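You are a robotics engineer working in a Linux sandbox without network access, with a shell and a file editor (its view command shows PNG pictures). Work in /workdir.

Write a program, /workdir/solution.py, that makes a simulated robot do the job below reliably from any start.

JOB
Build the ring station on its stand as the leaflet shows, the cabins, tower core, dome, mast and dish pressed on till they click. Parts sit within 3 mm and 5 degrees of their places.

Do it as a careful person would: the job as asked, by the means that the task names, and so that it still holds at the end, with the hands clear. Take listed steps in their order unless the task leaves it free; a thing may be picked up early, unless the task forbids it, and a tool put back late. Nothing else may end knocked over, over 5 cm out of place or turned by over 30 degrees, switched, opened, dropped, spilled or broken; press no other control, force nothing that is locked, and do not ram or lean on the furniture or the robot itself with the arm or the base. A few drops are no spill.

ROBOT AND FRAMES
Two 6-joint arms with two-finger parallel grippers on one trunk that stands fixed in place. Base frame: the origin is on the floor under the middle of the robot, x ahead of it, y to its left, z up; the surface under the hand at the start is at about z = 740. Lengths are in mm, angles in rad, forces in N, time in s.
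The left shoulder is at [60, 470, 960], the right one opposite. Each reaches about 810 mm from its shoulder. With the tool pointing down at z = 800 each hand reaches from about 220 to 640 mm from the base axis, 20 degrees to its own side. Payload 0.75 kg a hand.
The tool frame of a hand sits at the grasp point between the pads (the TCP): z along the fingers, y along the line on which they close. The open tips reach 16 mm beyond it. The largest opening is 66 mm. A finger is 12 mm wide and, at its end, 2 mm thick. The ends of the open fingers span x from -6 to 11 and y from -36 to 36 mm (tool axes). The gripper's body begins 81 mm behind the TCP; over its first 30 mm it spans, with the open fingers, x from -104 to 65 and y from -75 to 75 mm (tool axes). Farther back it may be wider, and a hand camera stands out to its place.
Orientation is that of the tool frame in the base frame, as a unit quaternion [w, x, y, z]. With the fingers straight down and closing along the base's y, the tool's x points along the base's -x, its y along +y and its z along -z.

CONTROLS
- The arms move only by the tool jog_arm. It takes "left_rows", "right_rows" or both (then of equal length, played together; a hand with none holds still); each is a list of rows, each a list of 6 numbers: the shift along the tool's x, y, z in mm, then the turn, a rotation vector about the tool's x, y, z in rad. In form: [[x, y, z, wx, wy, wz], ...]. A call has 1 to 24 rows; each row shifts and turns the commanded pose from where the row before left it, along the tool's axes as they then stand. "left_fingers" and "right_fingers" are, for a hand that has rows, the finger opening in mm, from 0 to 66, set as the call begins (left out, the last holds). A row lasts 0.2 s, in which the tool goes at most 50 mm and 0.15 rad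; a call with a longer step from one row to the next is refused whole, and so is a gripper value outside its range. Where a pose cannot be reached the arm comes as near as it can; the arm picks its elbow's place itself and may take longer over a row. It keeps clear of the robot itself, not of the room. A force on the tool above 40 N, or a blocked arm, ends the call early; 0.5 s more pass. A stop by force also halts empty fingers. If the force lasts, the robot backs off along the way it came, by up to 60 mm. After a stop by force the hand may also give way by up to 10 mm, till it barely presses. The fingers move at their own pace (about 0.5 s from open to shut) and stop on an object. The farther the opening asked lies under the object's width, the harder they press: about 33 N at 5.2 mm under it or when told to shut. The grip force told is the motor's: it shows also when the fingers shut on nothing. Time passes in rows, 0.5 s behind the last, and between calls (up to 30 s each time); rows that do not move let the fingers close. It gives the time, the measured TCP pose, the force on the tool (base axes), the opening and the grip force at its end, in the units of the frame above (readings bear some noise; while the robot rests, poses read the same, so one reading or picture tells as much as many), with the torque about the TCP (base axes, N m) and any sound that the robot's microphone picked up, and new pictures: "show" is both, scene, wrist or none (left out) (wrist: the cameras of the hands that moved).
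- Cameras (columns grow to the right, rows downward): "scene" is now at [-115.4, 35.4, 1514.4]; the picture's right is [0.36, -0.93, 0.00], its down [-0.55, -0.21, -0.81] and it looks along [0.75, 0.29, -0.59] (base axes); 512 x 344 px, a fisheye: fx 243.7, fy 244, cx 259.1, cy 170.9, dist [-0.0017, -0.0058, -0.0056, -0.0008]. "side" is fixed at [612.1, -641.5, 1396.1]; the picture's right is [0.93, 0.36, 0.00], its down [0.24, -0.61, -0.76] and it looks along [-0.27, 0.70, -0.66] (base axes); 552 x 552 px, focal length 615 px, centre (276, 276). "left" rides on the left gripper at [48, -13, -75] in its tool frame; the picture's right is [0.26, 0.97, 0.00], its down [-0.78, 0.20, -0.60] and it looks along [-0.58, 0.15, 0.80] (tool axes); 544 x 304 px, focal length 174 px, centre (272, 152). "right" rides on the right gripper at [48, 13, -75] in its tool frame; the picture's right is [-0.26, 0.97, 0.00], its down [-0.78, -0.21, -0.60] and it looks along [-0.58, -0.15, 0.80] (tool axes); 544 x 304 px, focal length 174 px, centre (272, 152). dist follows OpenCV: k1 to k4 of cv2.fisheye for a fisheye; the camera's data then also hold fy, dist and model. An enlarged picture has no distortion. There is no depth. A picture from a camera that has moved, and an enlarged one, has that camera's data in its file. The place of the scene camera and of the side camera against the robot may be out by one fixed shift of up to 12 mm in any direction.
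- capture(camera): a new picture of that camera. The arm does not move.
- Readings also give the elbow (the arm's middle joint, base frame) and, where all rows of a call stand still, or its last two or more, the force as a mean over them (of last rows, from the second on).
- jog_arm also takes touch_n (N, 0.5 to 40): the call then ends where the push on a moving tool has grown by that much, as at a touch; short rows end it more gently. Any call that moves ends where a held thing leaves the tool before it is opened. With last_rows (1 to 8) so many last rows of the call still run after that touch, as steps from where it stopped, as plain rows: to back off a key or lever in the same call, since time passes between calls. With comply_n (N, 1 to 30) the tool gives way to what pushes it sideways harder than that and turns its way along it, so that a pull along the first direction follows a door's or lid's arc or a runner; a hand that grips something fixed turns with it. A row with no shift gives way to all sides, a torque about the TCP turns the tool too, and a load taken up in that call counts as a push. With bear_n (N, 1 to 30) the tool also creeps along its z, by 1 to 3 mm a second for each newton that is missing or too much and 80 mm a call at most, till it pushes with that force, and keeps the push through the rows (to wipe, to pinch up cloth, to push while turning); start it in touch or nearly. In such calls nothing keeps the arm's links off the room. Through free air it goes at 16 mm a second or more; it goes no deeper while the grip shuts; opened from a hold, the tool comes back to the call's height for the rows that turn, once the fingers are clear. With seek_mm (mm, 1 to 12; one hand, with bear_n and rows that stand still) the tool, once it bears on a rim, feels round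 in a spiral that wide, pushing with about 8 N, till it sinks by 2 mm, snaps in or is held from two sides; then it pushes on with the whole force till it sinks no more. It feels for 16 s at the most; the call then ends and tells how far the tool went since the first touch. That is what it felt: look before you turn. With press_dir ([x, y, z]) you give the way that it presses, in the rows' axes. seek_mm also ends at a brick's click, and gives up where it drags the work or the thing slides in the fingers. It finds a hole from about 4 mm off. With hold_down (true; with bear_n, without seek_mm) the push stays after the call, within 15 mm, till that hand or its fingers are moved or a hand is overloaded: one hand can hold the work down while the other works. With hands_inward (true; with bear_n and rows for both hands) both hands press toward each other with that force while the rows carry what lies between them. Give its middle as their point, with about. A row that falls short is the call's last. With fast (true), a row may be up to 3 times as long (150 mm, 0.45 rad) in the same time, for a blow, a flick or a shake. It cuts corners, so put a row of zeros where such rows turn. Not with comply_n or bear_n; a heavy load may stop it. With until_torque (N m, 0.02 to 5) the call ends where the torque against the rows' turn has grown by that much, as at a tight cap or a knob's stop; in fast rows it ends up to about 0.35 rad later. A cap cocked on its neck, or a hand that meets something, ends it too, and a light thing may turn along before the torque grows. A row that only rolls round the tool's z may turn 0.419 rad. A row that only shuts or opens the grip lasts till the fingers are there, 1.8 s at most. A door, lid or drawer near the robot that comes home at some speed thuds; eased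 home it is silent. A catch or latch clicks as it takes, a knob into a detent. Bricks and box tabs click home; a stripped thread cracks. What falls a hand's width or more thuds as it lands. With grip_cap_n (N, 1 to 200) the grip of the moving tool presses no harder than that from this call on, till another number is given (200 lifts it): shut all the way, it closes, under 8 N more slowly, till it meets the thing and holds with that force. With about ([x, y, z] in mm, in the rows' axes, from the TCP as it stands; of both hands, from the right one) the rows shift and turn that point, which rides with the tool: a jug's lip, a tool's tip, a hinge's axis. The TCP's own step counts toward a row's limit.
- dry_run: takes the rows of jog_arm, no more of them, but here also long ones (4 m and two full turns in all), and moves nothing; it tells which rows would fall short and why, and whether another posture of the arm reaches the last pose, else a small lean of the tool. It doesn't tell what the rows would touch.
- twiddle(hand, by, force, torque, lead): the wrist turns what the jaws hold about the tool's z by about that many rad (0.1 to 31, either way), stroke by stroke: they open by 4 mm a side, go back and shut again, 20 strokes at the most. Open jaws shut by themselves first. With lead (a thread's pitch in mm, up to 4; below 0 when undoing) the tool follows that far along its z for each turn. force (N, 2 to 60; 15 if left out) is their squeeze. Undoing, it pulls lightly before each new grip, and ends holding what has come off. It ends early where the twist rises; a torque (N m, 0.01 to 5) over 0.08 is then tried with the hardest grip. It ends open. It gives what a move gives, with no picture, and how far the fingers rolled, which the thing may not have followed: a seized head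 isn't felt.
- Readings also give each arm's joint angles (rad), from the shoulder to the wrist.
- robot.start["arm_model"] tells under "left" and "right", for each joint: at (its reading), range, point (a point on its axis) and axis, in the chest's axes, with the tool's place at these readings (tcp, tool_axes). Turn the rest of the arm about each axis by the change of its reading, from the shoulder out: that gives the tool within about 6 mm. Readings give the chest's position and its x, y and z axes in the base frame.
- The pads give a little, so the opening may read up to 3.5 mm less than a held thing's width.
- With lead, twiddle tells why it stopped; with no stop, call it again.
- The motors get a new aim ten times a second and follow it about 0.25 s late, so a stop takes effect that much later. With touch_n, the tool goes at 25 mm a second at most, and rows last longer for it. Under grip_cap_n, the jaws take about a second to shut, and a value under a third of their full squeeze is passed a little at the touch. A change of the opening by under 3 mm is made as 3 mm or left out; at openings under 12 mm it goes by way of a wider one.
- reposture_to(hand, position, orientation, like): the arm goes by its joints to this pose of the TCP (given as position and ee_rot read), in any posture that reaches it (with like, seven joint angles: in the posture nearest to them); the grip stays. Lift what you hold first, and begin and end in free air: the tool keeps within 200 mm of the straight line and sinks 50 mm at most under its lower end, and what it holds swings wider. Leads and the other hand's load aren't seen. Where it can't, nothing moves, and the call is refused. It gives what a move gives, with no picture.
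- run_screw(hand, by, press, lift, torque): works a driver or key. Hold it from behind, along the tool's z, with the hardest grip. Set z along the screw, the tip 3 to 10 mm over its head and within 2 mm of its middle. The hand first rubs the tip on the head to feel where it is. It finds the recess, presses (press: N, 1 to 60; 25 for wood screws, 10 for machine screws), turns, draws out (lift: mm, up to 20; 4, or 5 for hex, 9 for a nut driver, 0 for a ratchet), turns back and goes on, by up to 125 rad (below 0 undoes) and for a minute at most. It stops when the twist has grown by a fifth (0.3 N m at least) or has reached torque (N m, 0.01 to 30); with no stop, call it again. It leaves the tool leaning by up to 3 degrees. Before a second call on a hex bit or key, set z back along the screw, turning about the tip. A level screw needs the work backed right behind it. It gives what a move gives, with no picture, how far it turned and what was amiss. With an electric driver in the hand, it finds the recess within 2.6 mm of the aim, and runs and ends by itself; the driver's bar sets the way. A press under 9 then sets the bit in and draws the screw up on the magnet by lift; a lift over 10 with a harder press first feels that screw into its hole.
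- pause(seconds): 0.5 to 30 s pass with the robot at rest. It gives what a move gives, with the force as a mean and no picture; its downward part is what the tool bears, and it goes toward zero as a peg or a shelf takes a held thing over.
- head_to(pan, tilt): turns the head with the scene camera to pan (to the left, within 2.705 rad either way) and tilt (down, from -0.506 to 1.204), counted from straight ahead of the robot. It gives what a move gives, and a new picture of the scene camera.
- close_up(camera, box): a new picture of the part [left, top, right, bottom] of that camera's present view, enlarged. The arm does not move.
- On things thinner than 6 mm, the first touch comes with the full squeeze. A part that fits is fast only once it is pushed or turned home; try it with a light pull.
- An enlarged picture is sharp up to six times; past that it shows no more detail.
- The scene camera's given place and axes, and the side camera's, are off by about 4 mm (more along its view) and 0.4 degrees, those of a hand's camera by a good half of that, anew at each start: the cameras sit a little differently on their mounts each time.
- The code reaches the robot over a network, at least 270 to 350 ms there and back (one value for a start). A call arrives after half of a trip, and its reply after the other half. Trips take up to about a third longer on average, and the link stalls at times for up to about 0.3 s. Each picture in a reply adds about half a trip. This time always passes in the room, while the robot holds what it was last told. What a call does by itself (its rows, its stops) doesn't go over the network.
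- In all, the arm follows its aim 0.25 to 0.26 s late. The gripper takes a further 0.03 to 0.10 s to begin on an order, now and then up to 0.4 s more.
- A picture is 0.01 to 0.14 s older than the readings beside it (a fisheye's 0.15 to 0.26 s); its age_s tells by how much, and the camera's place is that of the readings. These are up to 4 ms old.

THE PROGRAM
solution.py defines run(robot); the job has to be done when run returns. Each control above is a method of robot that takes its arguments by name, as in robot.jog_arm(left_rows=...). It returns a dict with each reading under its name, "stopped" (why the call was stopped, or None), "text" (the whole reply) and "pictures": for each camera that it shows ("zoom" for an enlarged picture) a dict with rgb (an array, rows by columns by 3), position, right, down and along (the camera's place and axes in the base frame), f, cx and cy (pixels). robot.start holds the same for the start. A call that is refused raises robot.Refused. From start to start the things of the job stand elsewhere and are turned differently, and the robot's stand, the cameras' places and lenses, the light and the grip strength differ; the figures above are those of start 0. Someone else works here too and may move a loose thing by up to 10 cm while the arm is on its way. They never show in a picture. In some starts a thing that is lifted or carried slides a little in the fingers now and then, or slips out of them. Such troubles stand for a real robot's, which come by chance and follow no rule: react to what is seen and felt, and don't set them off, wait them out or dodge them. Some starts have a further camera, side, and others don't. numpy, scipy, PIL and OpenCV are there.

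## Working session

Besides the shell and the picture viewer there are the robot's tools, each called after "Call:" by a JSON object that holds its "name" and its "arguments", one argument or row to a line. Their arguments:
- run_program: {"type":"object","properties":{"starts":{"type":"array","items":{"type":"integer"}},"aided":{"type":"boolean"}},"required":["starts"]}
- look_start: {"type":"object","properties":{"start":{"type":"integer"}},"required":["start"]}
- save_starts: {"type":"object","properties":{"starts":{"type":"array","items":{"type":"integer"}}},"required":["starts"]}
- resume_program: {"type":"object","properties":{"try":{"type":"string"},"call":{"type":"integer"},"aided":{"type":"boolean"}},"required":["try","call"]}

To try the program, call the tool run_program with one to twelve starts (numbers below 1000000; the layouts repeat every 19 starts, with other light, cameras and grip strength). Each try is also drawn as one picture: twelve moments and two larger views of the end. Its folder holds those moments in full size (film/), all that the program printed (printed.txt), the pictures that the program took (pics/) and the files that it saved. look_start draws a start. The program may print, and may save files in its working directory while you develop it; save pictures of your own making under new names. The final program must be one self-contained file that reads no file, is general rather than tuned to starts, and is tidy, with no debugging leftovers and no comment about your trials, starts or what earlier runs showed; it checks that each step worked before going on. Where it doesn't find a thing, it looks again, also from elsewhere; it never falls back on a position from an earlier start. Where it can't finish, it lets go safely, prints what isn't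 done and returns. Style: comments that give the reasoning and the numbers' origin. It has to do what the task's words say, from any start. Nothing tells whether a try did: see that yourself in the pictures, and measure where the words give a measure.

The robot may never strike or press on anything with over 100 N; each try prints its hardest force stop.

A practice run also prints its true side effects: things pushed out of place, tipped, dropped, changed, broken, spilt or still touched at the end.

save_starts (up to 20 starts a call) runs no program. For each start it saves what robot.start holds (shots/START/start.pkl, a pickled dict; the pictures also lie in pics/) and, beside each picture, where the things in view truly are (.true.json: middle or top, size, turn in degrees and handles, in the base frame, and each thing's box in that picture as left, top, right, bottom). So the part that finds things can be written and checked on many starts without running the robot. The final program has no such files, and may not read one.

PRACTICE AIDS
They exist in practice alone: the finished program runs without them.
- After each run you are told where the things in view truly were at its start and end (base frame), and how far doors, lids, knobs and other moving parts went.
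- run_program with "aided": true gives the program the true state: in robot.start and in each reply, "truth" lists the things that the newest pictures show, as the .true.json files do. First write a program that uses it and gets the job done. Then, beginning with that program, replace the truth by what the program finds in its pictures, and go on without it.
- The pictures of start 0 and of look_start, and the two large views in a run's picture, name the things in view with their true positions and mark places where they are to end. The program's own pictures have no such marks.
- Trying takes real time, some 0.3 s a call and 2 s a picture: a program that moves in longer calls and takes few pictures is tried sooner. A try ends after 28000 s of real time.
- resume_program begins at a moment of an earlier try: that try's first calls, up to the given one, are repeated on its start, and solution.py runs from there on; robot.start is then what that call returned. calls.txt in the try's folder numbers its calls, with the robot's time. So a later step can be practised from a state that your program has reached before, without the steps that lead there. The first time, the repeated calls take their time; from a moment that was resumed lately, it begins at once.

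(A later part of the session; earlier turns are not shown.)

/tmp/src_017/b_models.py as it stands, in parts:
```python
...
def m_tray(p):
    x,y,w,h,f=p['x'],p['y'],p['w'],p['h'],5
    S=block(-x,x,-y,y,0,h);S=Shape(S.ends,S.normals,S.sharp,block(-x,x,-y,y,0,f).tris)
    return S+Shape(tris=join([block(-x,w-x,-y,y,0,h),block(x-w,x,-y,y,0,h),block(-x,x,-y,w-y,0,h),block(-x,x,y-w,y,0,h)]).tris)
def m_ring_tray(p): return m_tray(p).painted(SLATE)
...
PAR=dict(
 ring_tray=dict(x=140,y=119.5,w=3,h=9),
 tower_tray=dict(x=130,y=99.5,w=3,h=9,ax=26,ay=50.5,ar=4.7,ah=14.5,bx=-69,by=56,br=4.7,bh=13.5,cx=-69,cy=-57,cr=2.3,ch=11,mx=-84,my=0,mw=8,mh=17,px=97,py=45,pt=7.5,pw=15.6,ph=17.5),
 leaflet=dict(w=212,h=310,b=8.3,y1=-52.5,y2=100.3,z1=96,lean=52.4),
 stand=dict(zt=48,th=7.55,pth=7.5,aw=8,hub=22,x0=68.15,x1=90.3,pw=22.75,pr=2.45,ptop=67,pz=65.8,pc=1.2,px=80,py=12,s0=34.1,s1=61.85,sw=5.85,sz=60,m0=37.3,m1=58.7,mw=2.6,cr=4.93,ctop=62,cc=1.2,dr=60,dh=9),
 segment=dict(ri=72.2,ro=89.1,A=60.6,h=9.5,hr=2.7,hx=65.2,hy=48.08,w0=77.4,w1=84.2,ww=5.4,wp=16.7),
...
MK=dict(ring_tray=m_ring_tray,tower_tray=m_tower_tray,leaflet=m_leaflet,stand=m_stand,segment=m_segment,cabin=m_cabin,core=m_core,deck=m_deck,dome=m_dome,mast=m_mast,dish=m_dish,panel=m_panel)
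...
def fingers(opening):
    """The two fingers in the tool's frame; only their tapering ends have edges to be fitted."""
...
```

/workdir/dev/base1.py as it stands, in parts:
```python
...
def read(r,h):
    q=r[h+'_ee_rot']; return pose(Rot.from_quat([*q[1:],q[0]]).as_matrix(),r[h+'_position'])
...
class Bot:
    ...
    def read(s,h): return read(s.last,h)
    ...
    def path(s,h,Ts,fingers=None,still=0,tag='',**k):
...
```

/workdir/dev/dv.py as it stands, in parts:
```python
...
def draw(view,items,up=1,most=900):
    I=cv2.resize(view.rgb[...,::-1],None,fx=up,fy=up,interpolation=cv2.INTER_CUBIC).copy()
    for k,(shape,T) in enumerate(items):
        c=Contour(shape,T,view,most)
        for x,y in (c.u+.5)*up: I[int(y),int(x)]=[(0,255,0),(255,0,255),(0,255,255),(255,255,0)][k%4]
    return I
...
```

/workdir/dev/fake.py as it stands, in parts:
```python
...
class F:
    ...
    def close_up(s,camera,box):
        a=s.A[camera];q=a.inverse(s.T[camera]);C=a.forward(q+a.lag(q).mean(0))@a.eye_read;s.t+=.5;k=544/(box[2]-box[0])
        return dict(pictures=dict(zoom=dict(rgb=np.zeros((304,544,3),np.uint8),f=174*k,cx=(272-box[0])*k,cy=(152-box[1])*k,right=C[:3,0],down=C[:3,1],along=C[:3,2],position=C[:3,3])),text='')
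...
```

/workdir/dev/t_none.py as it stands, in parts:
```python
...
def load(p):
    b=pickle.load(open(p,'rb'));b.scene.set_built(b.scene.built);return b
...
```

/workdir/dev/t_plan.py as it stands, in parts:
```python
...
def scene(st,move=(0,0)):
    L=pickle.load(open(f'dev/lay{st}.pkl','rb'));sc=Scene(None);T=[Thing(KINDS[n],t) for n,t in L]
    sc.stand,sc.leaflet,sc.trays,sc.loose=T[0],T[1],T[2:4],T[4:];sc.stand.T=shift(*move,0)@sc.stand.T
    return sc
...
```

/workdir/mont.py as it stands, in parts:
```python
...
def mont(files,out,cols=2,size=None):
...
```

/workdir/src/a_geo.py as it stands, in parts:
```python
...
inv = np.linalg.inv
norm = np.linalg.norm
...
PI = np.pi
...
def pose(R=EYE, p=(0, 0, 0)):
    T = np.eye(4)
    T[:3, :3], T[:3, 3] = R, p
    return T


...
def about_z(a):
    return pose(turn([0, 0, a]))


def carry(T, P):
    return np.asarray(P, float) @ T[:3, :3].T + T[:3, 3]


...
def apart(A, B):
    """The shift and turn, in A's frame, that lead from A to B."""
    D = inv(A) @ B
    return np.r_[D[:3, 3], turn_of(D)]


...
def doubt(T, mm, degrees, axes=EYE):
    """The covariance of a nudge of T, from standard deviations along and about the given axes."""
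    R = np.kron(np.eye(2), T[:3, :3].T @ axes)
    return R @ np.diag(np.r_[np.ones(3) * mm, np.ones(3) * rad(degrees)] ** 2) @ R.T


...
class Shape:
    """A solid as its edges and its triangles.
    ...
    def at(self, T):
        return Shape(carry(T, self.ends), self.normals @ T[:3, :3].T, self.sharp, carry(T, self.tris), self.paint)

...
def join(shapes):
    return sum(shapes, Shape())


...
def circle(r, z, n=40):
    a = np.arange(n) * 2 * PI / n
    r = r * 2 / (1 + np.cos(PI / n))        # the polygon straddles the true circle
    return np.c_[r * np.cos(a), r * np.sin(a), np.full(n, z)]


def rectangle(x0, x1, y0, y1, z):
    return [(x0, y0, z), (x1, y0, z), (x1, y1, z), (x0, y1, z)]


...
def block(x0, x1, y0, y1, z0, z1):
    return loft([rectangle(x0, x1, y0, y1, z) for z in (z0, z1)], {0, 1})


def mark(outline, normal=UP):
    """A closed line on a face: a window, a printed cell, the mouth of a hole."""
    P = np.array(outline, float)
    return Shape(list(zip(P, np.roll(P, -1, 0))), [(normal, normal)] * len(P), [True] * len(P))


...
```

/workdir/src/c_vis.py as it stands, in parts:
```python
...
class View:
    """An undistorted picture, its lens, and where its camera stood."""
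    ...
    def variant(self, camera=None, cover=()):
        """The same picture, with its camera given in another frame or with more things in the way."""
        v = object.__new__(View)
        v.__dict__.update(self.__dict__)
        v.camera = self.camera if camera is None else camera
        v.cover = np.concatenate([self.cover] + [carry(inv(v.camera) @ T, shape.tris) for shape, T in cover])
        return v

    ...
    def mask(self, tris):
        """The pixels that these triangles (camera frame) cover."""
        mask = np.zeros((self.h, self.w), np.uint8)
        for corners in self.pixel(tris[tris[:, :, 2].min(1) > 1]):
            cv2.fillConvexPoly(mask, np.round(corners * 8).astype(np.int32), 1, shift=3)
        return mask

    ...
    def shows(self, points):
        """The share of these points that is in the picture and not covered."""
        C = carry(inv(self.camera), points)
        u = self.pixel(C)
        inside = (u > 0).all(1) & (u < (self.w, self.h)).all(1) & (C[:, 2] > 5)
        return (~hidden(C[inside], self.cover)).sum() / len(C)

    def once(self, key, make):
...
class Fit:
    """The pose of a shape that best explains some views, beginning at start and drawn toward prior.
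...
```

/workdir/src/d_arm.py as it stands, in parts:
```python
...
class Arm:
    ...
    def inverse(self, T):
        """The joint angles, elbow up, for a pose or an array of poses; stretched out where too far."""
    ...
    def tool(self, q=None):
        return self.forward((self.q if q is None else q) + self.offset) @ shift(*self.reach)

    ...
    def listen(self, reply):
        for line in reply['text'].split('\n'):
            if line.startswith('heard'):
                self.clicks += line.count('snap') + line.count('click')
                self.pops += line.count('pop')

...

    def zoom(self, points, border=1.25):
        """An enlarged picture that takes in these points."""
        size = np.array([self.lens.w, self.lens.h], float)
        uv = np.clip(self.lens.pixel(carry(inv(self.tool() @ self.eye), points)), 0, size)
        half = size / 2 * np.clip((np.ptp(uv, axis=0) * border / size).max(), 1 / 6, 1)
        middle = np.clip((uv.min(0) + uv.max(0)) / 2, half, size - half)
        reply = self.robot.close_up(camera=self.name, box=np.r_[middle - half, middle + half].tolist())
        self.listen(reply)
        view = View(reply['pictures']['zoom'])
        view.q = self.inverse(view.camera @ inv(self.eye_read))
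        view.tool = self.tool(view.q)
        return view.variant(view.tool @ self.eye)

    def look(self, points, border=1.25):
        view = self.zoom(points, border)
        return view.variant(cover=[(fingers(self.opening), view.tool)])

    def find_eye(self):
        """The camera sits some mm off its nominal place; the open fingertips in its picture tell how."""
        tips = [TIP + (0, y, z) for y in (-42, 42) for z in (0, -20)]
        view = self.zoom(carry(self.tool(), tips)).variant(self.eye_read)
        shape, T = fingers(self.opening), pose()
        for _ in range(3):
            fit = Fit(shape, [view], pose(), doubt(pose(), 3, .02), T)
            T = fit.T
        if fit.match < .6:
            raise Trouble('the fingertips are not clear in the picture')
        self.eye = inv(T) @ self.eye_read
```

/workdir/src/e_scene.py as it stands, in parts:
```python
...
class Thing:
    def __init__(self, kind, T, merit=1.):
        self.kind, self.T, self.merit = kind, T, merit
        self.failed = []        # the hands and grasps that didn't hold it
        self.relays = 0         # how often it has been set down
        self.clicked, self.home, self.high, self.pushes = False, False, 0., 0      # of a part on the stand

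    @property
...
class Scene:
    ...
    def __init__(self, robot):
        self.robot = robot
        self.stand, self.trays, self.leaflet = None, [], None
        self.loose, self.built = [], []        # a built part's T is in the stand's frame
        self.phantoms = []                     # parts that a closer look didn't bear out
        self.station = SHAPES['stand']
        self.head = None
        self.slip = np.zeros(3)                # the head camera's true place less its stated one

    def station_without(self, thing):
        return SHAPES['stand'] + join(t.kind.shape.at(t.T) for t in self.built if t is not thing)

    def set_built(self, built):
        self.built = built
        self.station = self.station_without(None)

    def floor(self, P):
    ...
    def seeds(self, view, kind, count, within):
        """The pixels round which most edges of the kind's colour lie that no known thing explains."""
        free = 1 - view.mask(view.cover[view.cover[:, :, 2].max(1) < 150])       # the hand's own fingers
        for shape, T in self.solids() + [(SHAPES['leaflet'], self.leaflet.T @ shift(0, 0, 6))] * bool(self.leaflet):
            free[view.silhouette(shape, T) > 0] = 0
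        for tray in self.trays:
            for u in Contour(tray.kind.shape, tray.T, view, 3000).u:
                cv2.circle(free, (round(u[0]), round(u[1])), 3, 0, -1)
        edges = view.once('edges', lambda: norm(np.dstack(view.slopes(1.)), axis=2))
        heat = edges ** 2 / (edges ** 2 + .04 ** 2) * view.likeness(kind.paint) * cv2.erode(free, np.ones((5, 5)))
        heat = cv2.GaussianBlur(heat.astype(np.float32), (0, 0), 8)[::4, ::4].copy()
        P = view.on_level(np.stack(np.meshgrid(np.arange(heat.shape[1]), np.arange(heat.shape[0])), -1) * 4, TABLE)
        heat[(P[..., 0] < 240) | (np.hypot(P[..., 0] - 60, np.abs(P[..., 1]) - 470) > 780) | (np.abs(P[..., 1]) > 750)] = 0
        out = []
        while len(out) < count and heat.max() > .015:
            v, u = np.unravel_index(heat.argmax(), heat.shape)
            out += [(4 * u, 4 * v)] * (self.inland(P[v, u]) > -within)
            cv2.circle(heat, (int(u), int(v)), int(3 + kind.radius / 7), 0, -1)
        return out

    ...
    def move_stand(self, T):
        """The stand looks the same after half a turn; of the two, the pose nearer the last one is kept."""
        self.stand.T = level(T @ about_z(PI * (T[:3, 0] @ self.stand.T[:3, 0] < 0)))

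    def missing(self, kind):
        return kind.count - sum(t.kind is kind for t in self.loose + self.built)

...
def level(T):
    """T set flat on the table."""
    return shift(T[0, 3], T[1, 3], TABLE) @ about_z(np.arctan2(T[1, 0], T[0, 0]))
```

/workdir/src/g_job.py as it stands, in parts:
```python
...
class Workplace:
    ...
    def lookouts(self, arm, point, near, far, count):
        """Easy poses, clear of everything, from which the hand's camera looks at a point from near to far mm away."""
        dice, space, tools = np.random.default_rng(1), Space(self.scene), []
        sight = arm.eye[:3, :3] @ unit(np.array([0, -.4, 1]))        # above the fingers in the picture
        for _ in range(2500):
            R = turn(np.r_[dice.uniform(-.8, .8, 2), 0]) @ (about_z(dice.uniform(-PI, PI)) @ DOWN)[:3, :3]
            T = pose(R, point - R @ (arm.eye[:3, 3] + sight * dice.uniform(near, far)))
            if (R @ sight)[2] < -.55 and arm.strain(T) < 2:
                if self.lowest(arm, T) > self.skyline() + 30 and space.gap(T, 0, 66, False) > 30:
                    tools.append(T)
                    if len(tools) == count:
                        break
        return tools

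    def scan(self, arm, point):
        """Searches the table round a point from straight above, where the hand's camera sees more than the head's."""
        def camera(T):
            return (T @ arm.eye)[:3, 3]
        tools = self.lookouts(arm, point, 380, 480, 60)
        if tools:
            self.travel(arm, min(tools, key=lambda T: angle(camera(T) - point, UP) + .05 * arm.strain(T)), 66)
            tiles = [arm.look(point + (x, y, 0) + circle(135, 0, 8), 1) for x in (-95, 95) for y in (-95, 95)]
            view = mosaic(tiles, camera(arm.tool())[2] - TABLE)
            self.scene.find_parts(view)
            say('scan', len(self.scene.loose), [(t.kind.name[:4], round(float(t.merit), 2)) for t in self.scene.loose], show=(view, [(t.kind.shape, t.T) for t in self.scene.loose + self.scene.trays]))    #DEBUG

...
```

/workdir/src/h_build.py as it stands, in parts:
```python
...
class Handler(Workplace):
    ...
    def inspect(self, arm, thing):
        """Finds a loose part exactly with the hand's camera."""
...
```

View /tmp/m.png

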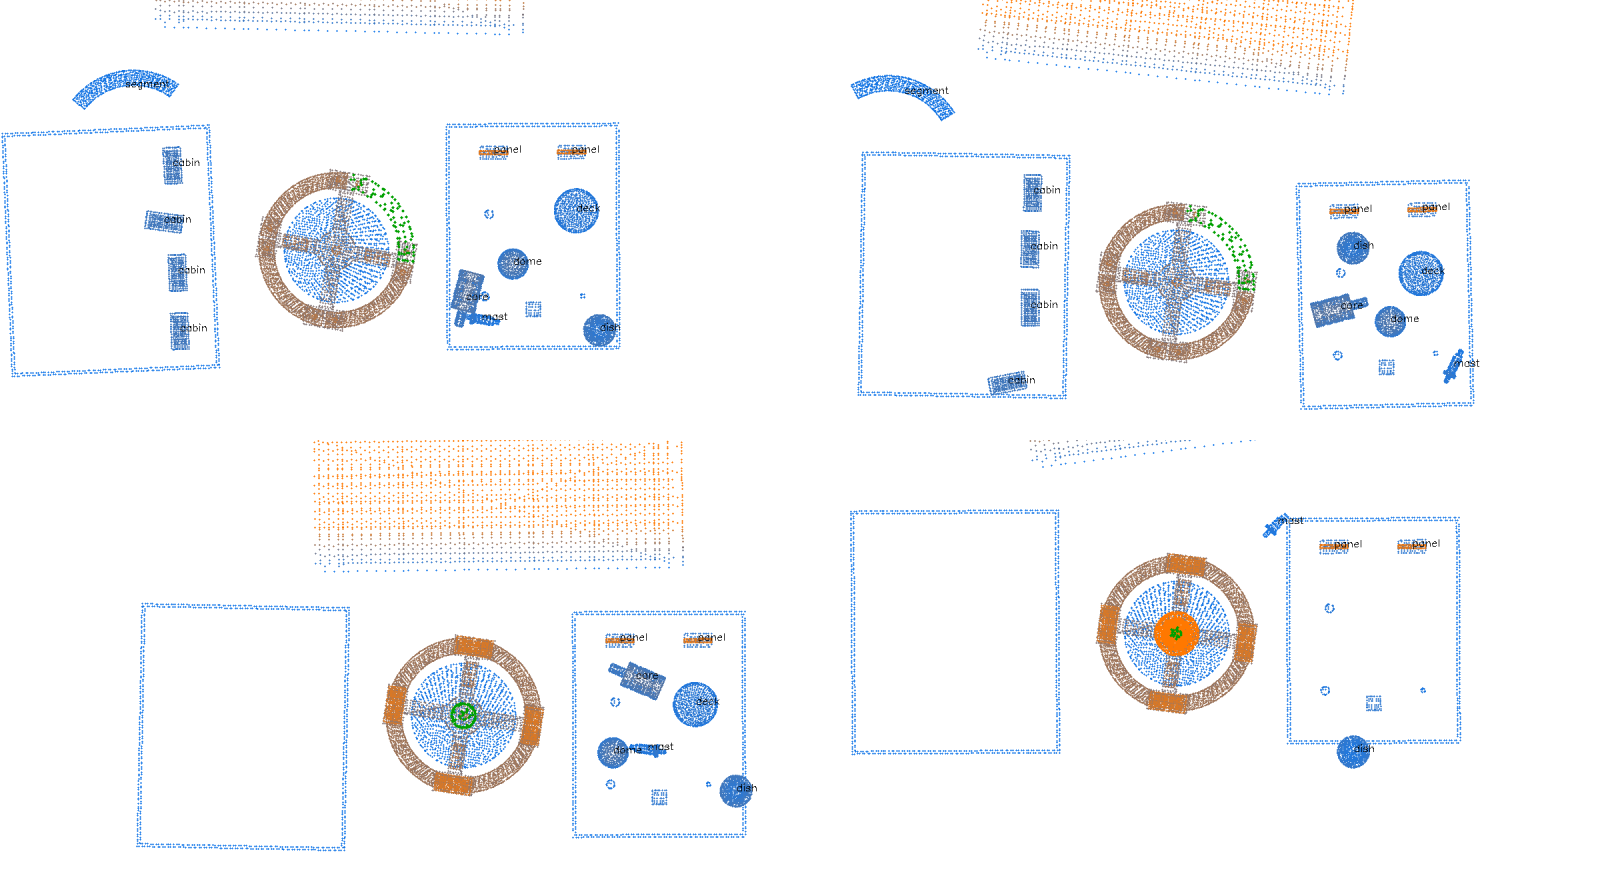

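View /tmp/m2.png

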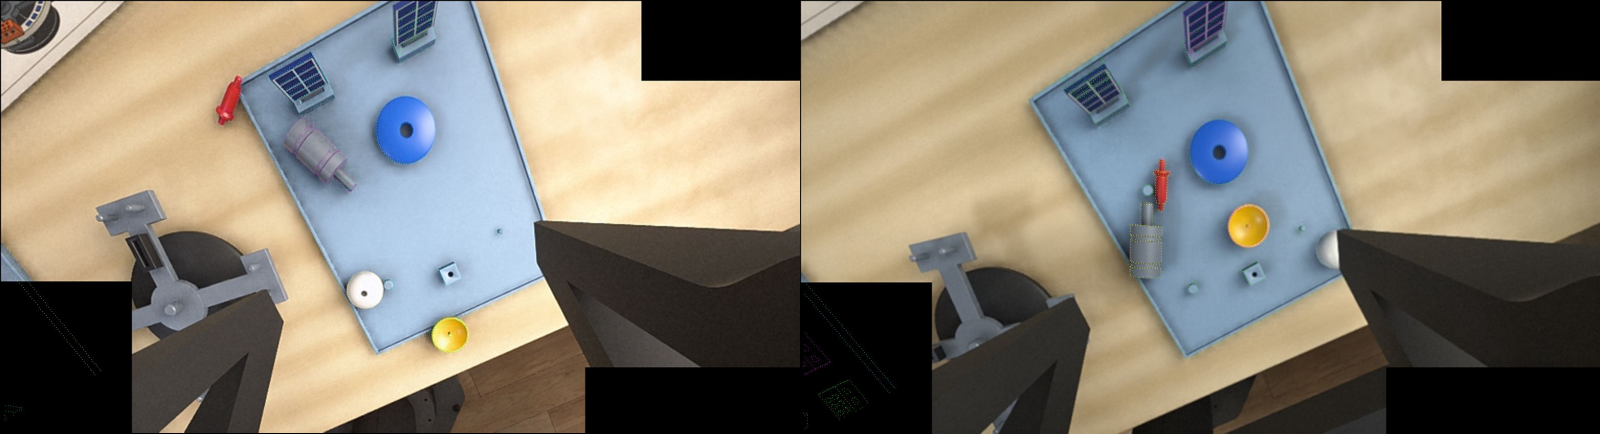

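```bash
cd /workdir; git init -q 2>/dev/null; git add src dev/*.py 2>/dev/null; git -c user.name=a -c user.email=a@b commit -qm base; python3 - <<'E'
import re
def sub(f,a,b,n=1):
    s=open(f).read(); assert s.count(a)>=1,(f,a); open(f,'w').write(s.replace(a,b) if n==0 else s.replace(a,b,n))
V='src/c_vis.py';A='src/d_arm.py';S='src/e_scene.py';G='src/g_job.py';M='src/b_models.py'
sub(V,"""        inside = (u > 0).all(1) & (u < (self.w, self.h)).all(1) & (C[:, 2] > 5)
        return""","""        inside = (u > 0).all(1) & (u < (self.w, self.h)).all(1) & (C[:, 2] > 5)
        inside[inside] = self.rgb[u[inside, 1].astype(int), u[inside, 0].astype(int)].any(1)       # a mosaic's gaps are black
        return""")
sub(A,'''        middle = np.clip((uv.min(0) + uv.max(0)) / 2, half, size - half)
        reply = self.robot.close_up(camera=self.name, box=np.r_[middle - half, middle + half].tolist())
        self.listen(reply)
        view = View(reply['pictures']['zoom'])
        view.q = self.inverse(view.camera @ inv(self.eye_read))
        view.tool = self.tool(view.q)
        return view.variant(view.tool @ self.eye)

    def look(self, points, border=1.25):
        view = self.zoom(points, border)
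        return view.variant(cover=[(fingers(self.opening), view.tool)])
''','''        middle = np.clip((uv.min(0) + uv.max(0)) / 2, half, size - half)
        return self.picture(np.r_[middle - half, middle + half])
''')
sub(A,'''    def zoom(self, points, border=1.25):
''','''    def picture(self, box):
        """That part of the hand camera's view, enlarged."""
        reply = self.robot.close_up(camera=self.name, box=[float(x) for x in box])
        self.listen(reply)
        view = View(reply['pictures']['zoom'])
        view.q = self.inverse(view.camera @ inv(self.eye_read))
        view.tool = self.tool(view.q)
        return view.variant(view.tool @ self.eye, [(fingers(self.opening), view.tool)])

    def look(self, points, border=1.25):
''')
sub(A,"view = self.zoom(carry(self.tool(), tips)).variant(self.eye_read)\n        shape, T = fingers(self.opening), pose()","view = self.look(carry(self.tool(), tips)).variant(self.eye_read)\n        view.cover, shape, T = view.cover[:0], fingers(self.opening), pose()")
sub(G,"""            tiles = [arm.look(point + (x, y, 0) + circle(135, 0, 8), 1) for x in (-95, 95) for y in (-95, 95)]
""","""            tiles = [arm.picture((u, v, u + 190, v + 106)) for u in (92, 262) for v in (0, 90)]       # all that is above the fingers
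""")
sub(G,"np.array([0, -.4, 1])","np.array([0, -.33, 1])")
sub(S,"""        free = 1 - view.mask(view.cover[view.cover[:, :, 2].max(1) < 150])       # the hand's own fingers
""","""        free = view.rgb.any(2) * (1 - view.mask(view.cover[view.cover[:, :, 2].max(1) < 150]))       # less the hand's own fingers
""")
sub(S,"cv2.erode(free, np.ones((5, 5)))","cv2.erode(free, np.ones((7, 7)))")
# built things keep a world pose
sub(S,"""        self.clicked, self.home, self.high, self.pushes = False, False, 0., 0      # of a part on the stand
""","""        self.place = None       # its pose in the stand's frame, once it is on it
        self.clicked, self.home, self.high, self.pushes = False, False, 0., 0
""")
sub(S,"        self.loose, self.built = [], []        # a built part's T is in the stand's frame\n","        self.loose, self.built = [], []\n")
sub(S,"""join(t.kind.shape.at(t.T) for t in self.built if t is not thing)

    def set_built(self, built):
        self.built = built
        self.station = self.station_without(None)
""","""join(t.kind.shape.at(t.place) for t in self.built if t is not thing)

    def put_on(self, thing, place):
        thing.place, thing.T = place, self.stand.T @ place
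        thing.clicked, thing.home, thing.pushes = False, False, 0
        self.built.append(thing)
        self.station = self.station_without(None)

    def forget(self, thing):
        \"\"\"The thing is no longer where it was, on the table or on the stand.\"\"\"
        (self.loose if thing.place is None else self.built).remove(thing)
        thing.place, self.station = None, self.station_without(None)
""")
sub(S,"""        self.stand.T = level(T @ about_z(PI * (T[:3, 0] @ self.stand.T[:3, 0] < 0)))
""","""        self.stand.T = level(T @ about_z(PI * (T[:3, 0] @ self.stand.T[:3, 0] < 0)))
        for thing in self.built:
            thing.T = self.stand.T @ thing.place
""")
E
grep -n "scene.stand.T =\|stand.T = " src/*.py; cat dev/t_tray.py | head -20; ls runs/022_start2/dbg | grep inspect | head -40 | tr '\n' ' '
```

```text
src/e_scene.py:315:        self.stand.T = level(T @ about_z(PI * (T[:3, 0] @ self.stand.T[:3, 0] < 0)))
src/g_job.py:159:        self.head_shift, self.scene.stand.T = x[18:20], stands(x)[-1]
from dims2 import *
O={k:[] for k in('ring_tray','tower_tray','leaflet')};ims=[]
for st in range(10):
    v,TT=pickle.load(open(f'/tmp/mos{st}.pkl','rb'));W=truth_poses([t for t in TT if t['name']=='station stand'][0])[0]
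    for k,c,r in(('ring_tray',(450,W[1,3]+250),260),('tower_tray',(450,W[1,3]-240),240),('leaflet',(660,W[1,3]-50),380)):
        cv=v.around(np.array([*c,750.]),r+60);best=(0,)
        for yaw in range(-14,15,2):
            s,T=sweep(SHAPES[k],shift(*c,740)@about_z(rad(yaw)),cv,130)
            if s>best[0]: best=(s,T)
        T=best[1];T[:3,3]=cv.on_level(cv.project(T[:3,3]),740)
        C=doubt(T,(15,15,1),(.2,.2,4));f=Fit(SHAPES[k],[cv],T,C);print(st,k,'%.2f %.2f'%(best[0],f.match),f.T[:3,3],np.degrees(turn_of(f.T))[2].round(1),end=' | ')
        cv.kept={};O[k].append(dict(views=[cv.around(f.T[:3,3],r-30)],T=f.T,prior=T,cov=C))
    print()
for k in O:
    p=fit_dims(k,O[k],[x for x in PAR[k] if not(k=='leaflet' and x=='h')],8,4)
    ims+=[draw(o['views'][0],[(MK[k](p),o['T'])]) for o in O[k][:2]]
mont.mont(ims,'/tmp/m.png',3,560)
0068_inspect.jpg 0068_inspect.pkl 0111_inspect.jpg 0111_inspect.pkl 0153_inspect.jpg 0153_inspect.pkl 0203_inspect.jpg 0203_inspect.pkl 0229_inspect.jpg 0229_inspect.pkl 0277_inspect.jpg 0277_inspect.pkl 0318_inspect.jpg 0318_inspect.pkl 0354_inspect.jpg 0354_inspect.pkl 0378_inspect.jpg 0378_inspect.pkl 0424_inspect.jpg 0424_inspect.pkl 0450_inspect.jpg 0450_inspect.pkl 0491_inspect.jpg 0491_inspect.pkl 0514_inspect.jpg 0514_inspect.pkl 0552_inspect.jpg 0552_inspect.pkl 0595_inspect.jpg 0595_inspect.pkl 0652_inspect.jpg 0652_inspect.pkl 0687_inspect.jpg 0687_inspect.pkl 0725_inspect.jpg 0725_inspect.pkl 0784_inspect.jpg 0784_inspect.pkl bash: git: command not found
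```

```bash
cd /workdir; cat > /tmp/a.py <<'E'
import sys; sys.path[:0]=['/workdir/src','/workdir/dev']
from dv import *
import devrun,glob
from h_build import *
import b_models
b=pickle.load(open(sorted(glob.glob('/workdir/runs/022_start2/ck*.pkl'),key=lambda f:int(f.split('ck')[-1][:-4]))[0],'rb'))
ims=[]
for n in (68,277,514,595,652,725):
    v,items=pickle.load(open('/workdir/runs/022_start2/dbg/%04d_inspect.pkl'%n,'rb'));v.cover=v.cover[v.cover[:,:,2].max(1)<110].astype(float)
    tr=b.scene.trays[n>500];v=v.variant(cover=items)
    f=Fit(tr.kind.shape,[v],tr.T,doubt(tr.T,(4,4,.7),(.2,.2,1.5)));print(n,f.match,f.count,apart(tr.T,f.T))
    ims.append(draw(v,[(tr.kind.shape,f.T)],1,1500))
mont.mont(ims,'/tmp/m.png',3)
E
python3 /tmp/a.py
```

```text
68 1.0 61 [-4.37 -6.18 -0.09 -0.    0.   -0.  ]
277 0.8362068965517241 116 [ 0.    2.5  -0.02  0.   -0.   -0.  ]
514 0.7844203634204706 188 [-0.9  -0.05 -0.43  0.   -0.   -0.  ]
595 1.0 33 [-0.   -2.44 -0.03 -0.    0.   -0.  ]
652 0.756145491189304 90 [-2.81  2.42 -0.28  0.   -0.    0.  ]
725 0.7897414937778741 163 [-2.92  0.93 -0.02 -0.   -0.    0.  ]
```

View /tmp/m.png

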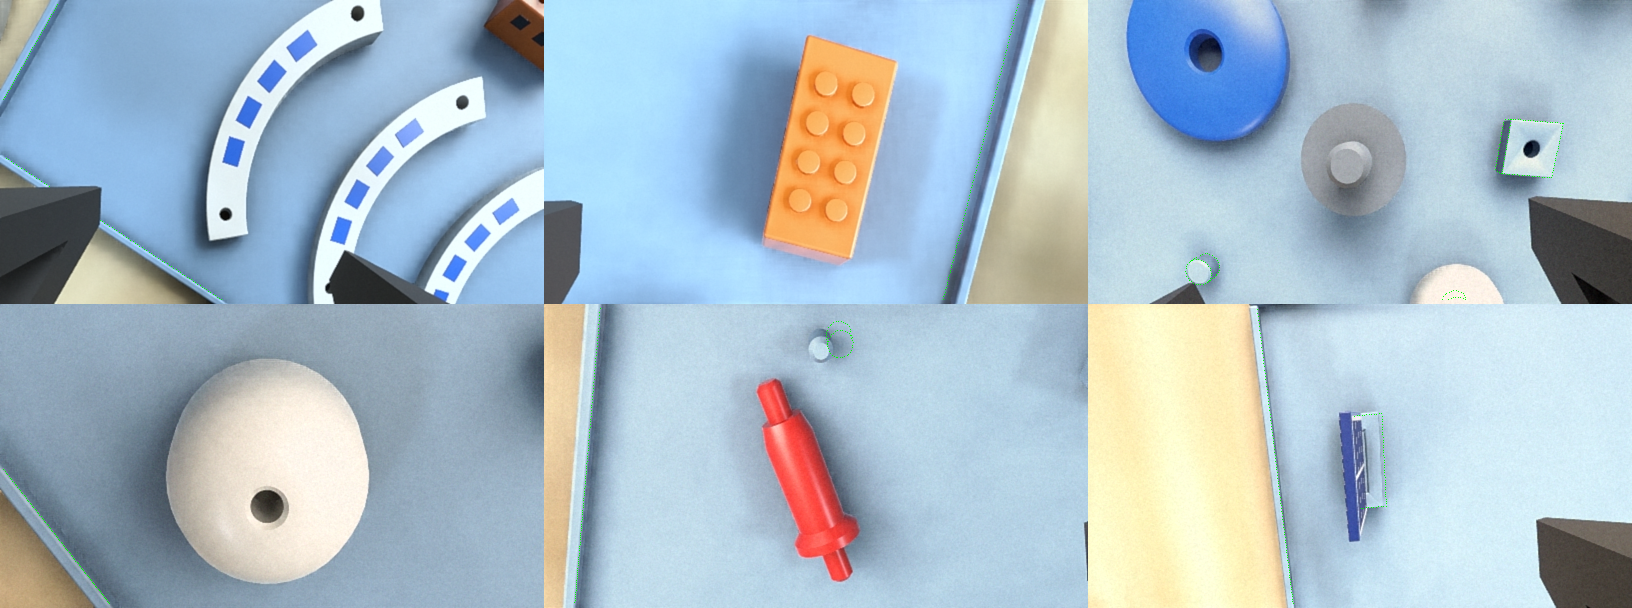

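```bash
cd /workdir; cp -r src /tmp/src_v1; python3 - <<'E'
s=open('src/b_models.py').read()
s=s.replace("    return S+Shape(tris=join([block(-x,w-x","    S=S+join(mark(rectangle(w-x,x-w,w-y,y-w,z)) for z in (f+.05,h))\n    return S+Shape(tris=join([block(-x,w-x")
open('src/b_models.py','w').write(s)
E
cat dev/dims2.py dev/dims.py | head -60; cat > /tmp/a.py <<'E'
import sys; sys.path[:0]=['/workdir/src','/workdir/dev']
from dv import *
import devrun,glob
from h_build import *
import b_models
obs=[]
for s in (2,6,8,9):
    b=pickle.load(open(sorted(glob.glob(f'/workdir/runs/022_start{s}/ck*.pkl'),key=lambda f:int(f.split('ck')[-1][:-4]))[0],'rb'))
    for f in sorted(glob.glob(f'/workdir/runs/022_start{s}/dbg/*inspect.pkl'))[:16]:
        v,items=pickle.load(open(f,'rb'));v.cover=v.cover[v.cover[:,:,2].max(1)<110].astype(float)
        tr=min(b.scene.trays,key=lambda t:norm(t.T[:3,3]-items[0][1][:3,3]));obs.append((v.variant(cover=items),tr))
for w,h in ((2,9),(2.5,9),(3,9),(3.5,9),(3,8),(3,10),(3,11),(3,12)):
    M=[]
    for v,tr in obs:
        sh=MK[tr.kind.name](dict(PAR[tr.kind.name],w=w,h=h))
        f=Fit(sh,[v],tr.T,doubt(tr.T,(4,4,.7),(.2,.2,1.5)))
        if f.count>100: M.append(f.match)
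    print(w,h,len(M),np.mean(M))
E
python3 /tmp/a.py
```

```text
from dv import *
def fit_dims(kind,obs,free,iters=6,prior=1.,verbose=True,first=1):
    """obs: list of dict(views,T,prior,cov). Joint fit of dims and poses."""
    p=dict(PAR[kind]);p0=dict(p)
    for it in range(iters):
        S=MK[kind](p);dS=[(MK[kind]({**p,k:p[k]+.01}).ends-S.ends)/.01 for k in free];dS=np.array(dS)
        H=np.eye(len(free))/prior**2;g=H@np.array([p0[k]-p[k] for k in free]);ms=[]
        for o in obs:
            f=Fit(S,o['views'],o['prior'],o['cov'],o['T'],first if it<2 else 2);o['T']=f.T;o['match']=f.match;ms.append(f.match)
            A=np.zeros((6+len(free),)*2);b=np.zeros(6+len(free));W=inv(o['cov']);A[:6,:6]=W;b[:6]=W@apart(f.T,o['prior'])
            for v in o['views']:
                c=Contour(S,f.T,v,900)
                if len(c.u)<10: continue
                w=max(1,(2.5 if it<iters/2 else 1.2)*min(1,.5*v.f/c.C[:,2].mean()));t,place,s=c.steps(3*w,1.);like=s*s*np.exp(-.5*(place/w)**2);L=like.sum(1);r=(like*place).sum(1)/(L+1e-9)
                J=c.pull();dP=dS[:,c.edge,0]*(1-c.part[:,None])+dS[:,c.edge,1]*c.part[:,None];J=np.c_[J,np.einsum('kni,ni->nk',dP,J[:,:3])]
                wt=L/(L+.05)*min(1,100/len(r))/(.3**2+(.05*v.f/c.C[:,2])**2);A+=J.T@(J*wt[:,None]);b+=J.T@(wt*r)
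            K=A[6:,:6]@inv(A[:6,:6]);H+=A[6:,6:]-K@A[:6,6:];g+=b[6:]-K@b[:6]
        d=np.linalg.solve(H,g)
        for k,x in zip(free,d): p[k]+=x
    sd=np.sqrt(np.diag(inv(H)))
    if verbose: print(kind,len(obs),'match %.2f'%np.mean(ms),' '.join('%s=%.2f(%.2f)'%(k,p[k],s) for k,s in zip(free,sd)))
    return p
import sys,pickle,json; sys.path.insert(0,'/workdir')
from fit0 import *; from models import *
from mont import mont
FIX=dict(stand=['zt','px'],segment=['hy'],cabin=['l'],core=['top'],deck=['r'],dome=['r'],mast=['top'],dish=['r','top'],panel=['w','top','tt'])
def fitdims(k,groups,par,fix,widths=(5,4,3,2,2,1.5,1.5,1,1,.8,.8,.8)):
    names=[n for n in par if n not in fix];p0=dict(par)
    for w in widths:
        S=MK[k](par);dS=[]
        for n in names:
            q=dict(par);q[n]+=1e-4;dS.append((MK[k](q).ends-S.ends)/1e-4)
        dS=np.array(dS);m=len(names);N=m+6*len(groups)
        H=np.eye(N)*1e-3;g=np.zeros(N);H[:m,:m]+=np.eye(m)*.3;g[:m]=[(p0[n]-par[n])*.3 for n in names];Q=[]
        for gi,G in enumerate(groups):
            for pic in G['pics']:
                T=G['T'];P,D,O=contour(S,T,pic,3,G.get('cover'));e,t=contour.last
                if len(P)<3: continue
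                C,u,n=across(pic,T,P,D);off,wt,s=match(pic,u,n,w,1.);Jp=pull(pic,T,P,C,n)
                dP=dS[:,e,0]*(1-t)[:,None]+dS[:,e,1]*t[:,None]
                J=np.zeros((len(P),N));J[:,:m]=(dP*Jp[:,:3]).sum(2).T;J[:,m+6*gi:m+6*gi+6]=Jp
                kk=wt/w**2/(1+(off/w)**2);H+=J.T@(J*kk[:,None]);g+=J.T@(kk*off);Q.append(((np.abs(off)<.8)&(s>.25)).mean())
            H[m+6*gi+3:m+6*gi+6,m+6*gi+3:m+6*gi+6]+=np.eye(3)*10
            if 'T0' in G:
                W=np.diag(3/np.array(G['sig'])**2);sl=slice(m+6*gi,m+6*gi+6);H[sl,sl]+=W;g[sl]+=W@apart(G['T'],G['T0'])
        d=np.linalg.solve(H,g)*1.1
        for i,n in enumerate(names): par[n]+=d[i]
        for gi,G in enumerate(groups): G['T']=nudge(G['T'],d[m+6*gi:m+6*gi+6])
    sd=np.sqrt(np.diag(inv(H)))
    print(k,'q %.2f'%np.mean(Q),' '.join('%s=%.2f%s'%(n,par[n],'?' if sd[i]>.15 else '') for i,n in enumerate(names)))
if __name__=='__main__':
    obs=pickle.load(open('/tmp/obs.pkl','rb'))
    for k in sys.argv[1:]:
        groups=[]
        for o in obs:
            if o['k']!=k: continue
            if groups and norm(groups[-1]['pics'][0].read[:3,3]-o['pic'].read[:3,3])<3 and k=='stand':
                T,q,M=refine([o['pic']],MK[k](PAR[k]),groups[-1]['T']);groups.append(dict(T=T,pics=[o['pic']]))
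            else: groups.append(dict(T=o['T'],pics=[o['pic']]))
        fitdims(k,groups,PAR[k],FIX[k])
2 9 24 0.7309951038537141
2.5 9 24 0.8135559520519932
3 9 24 0.7961230390795517
3.5 9 24 0.7156793075793507
3 8 24 0.7654205935184683
3 10 24 0.7398009513424076
3 11 24 0.702431606926357
3 12 24 0.7086185293822335
```

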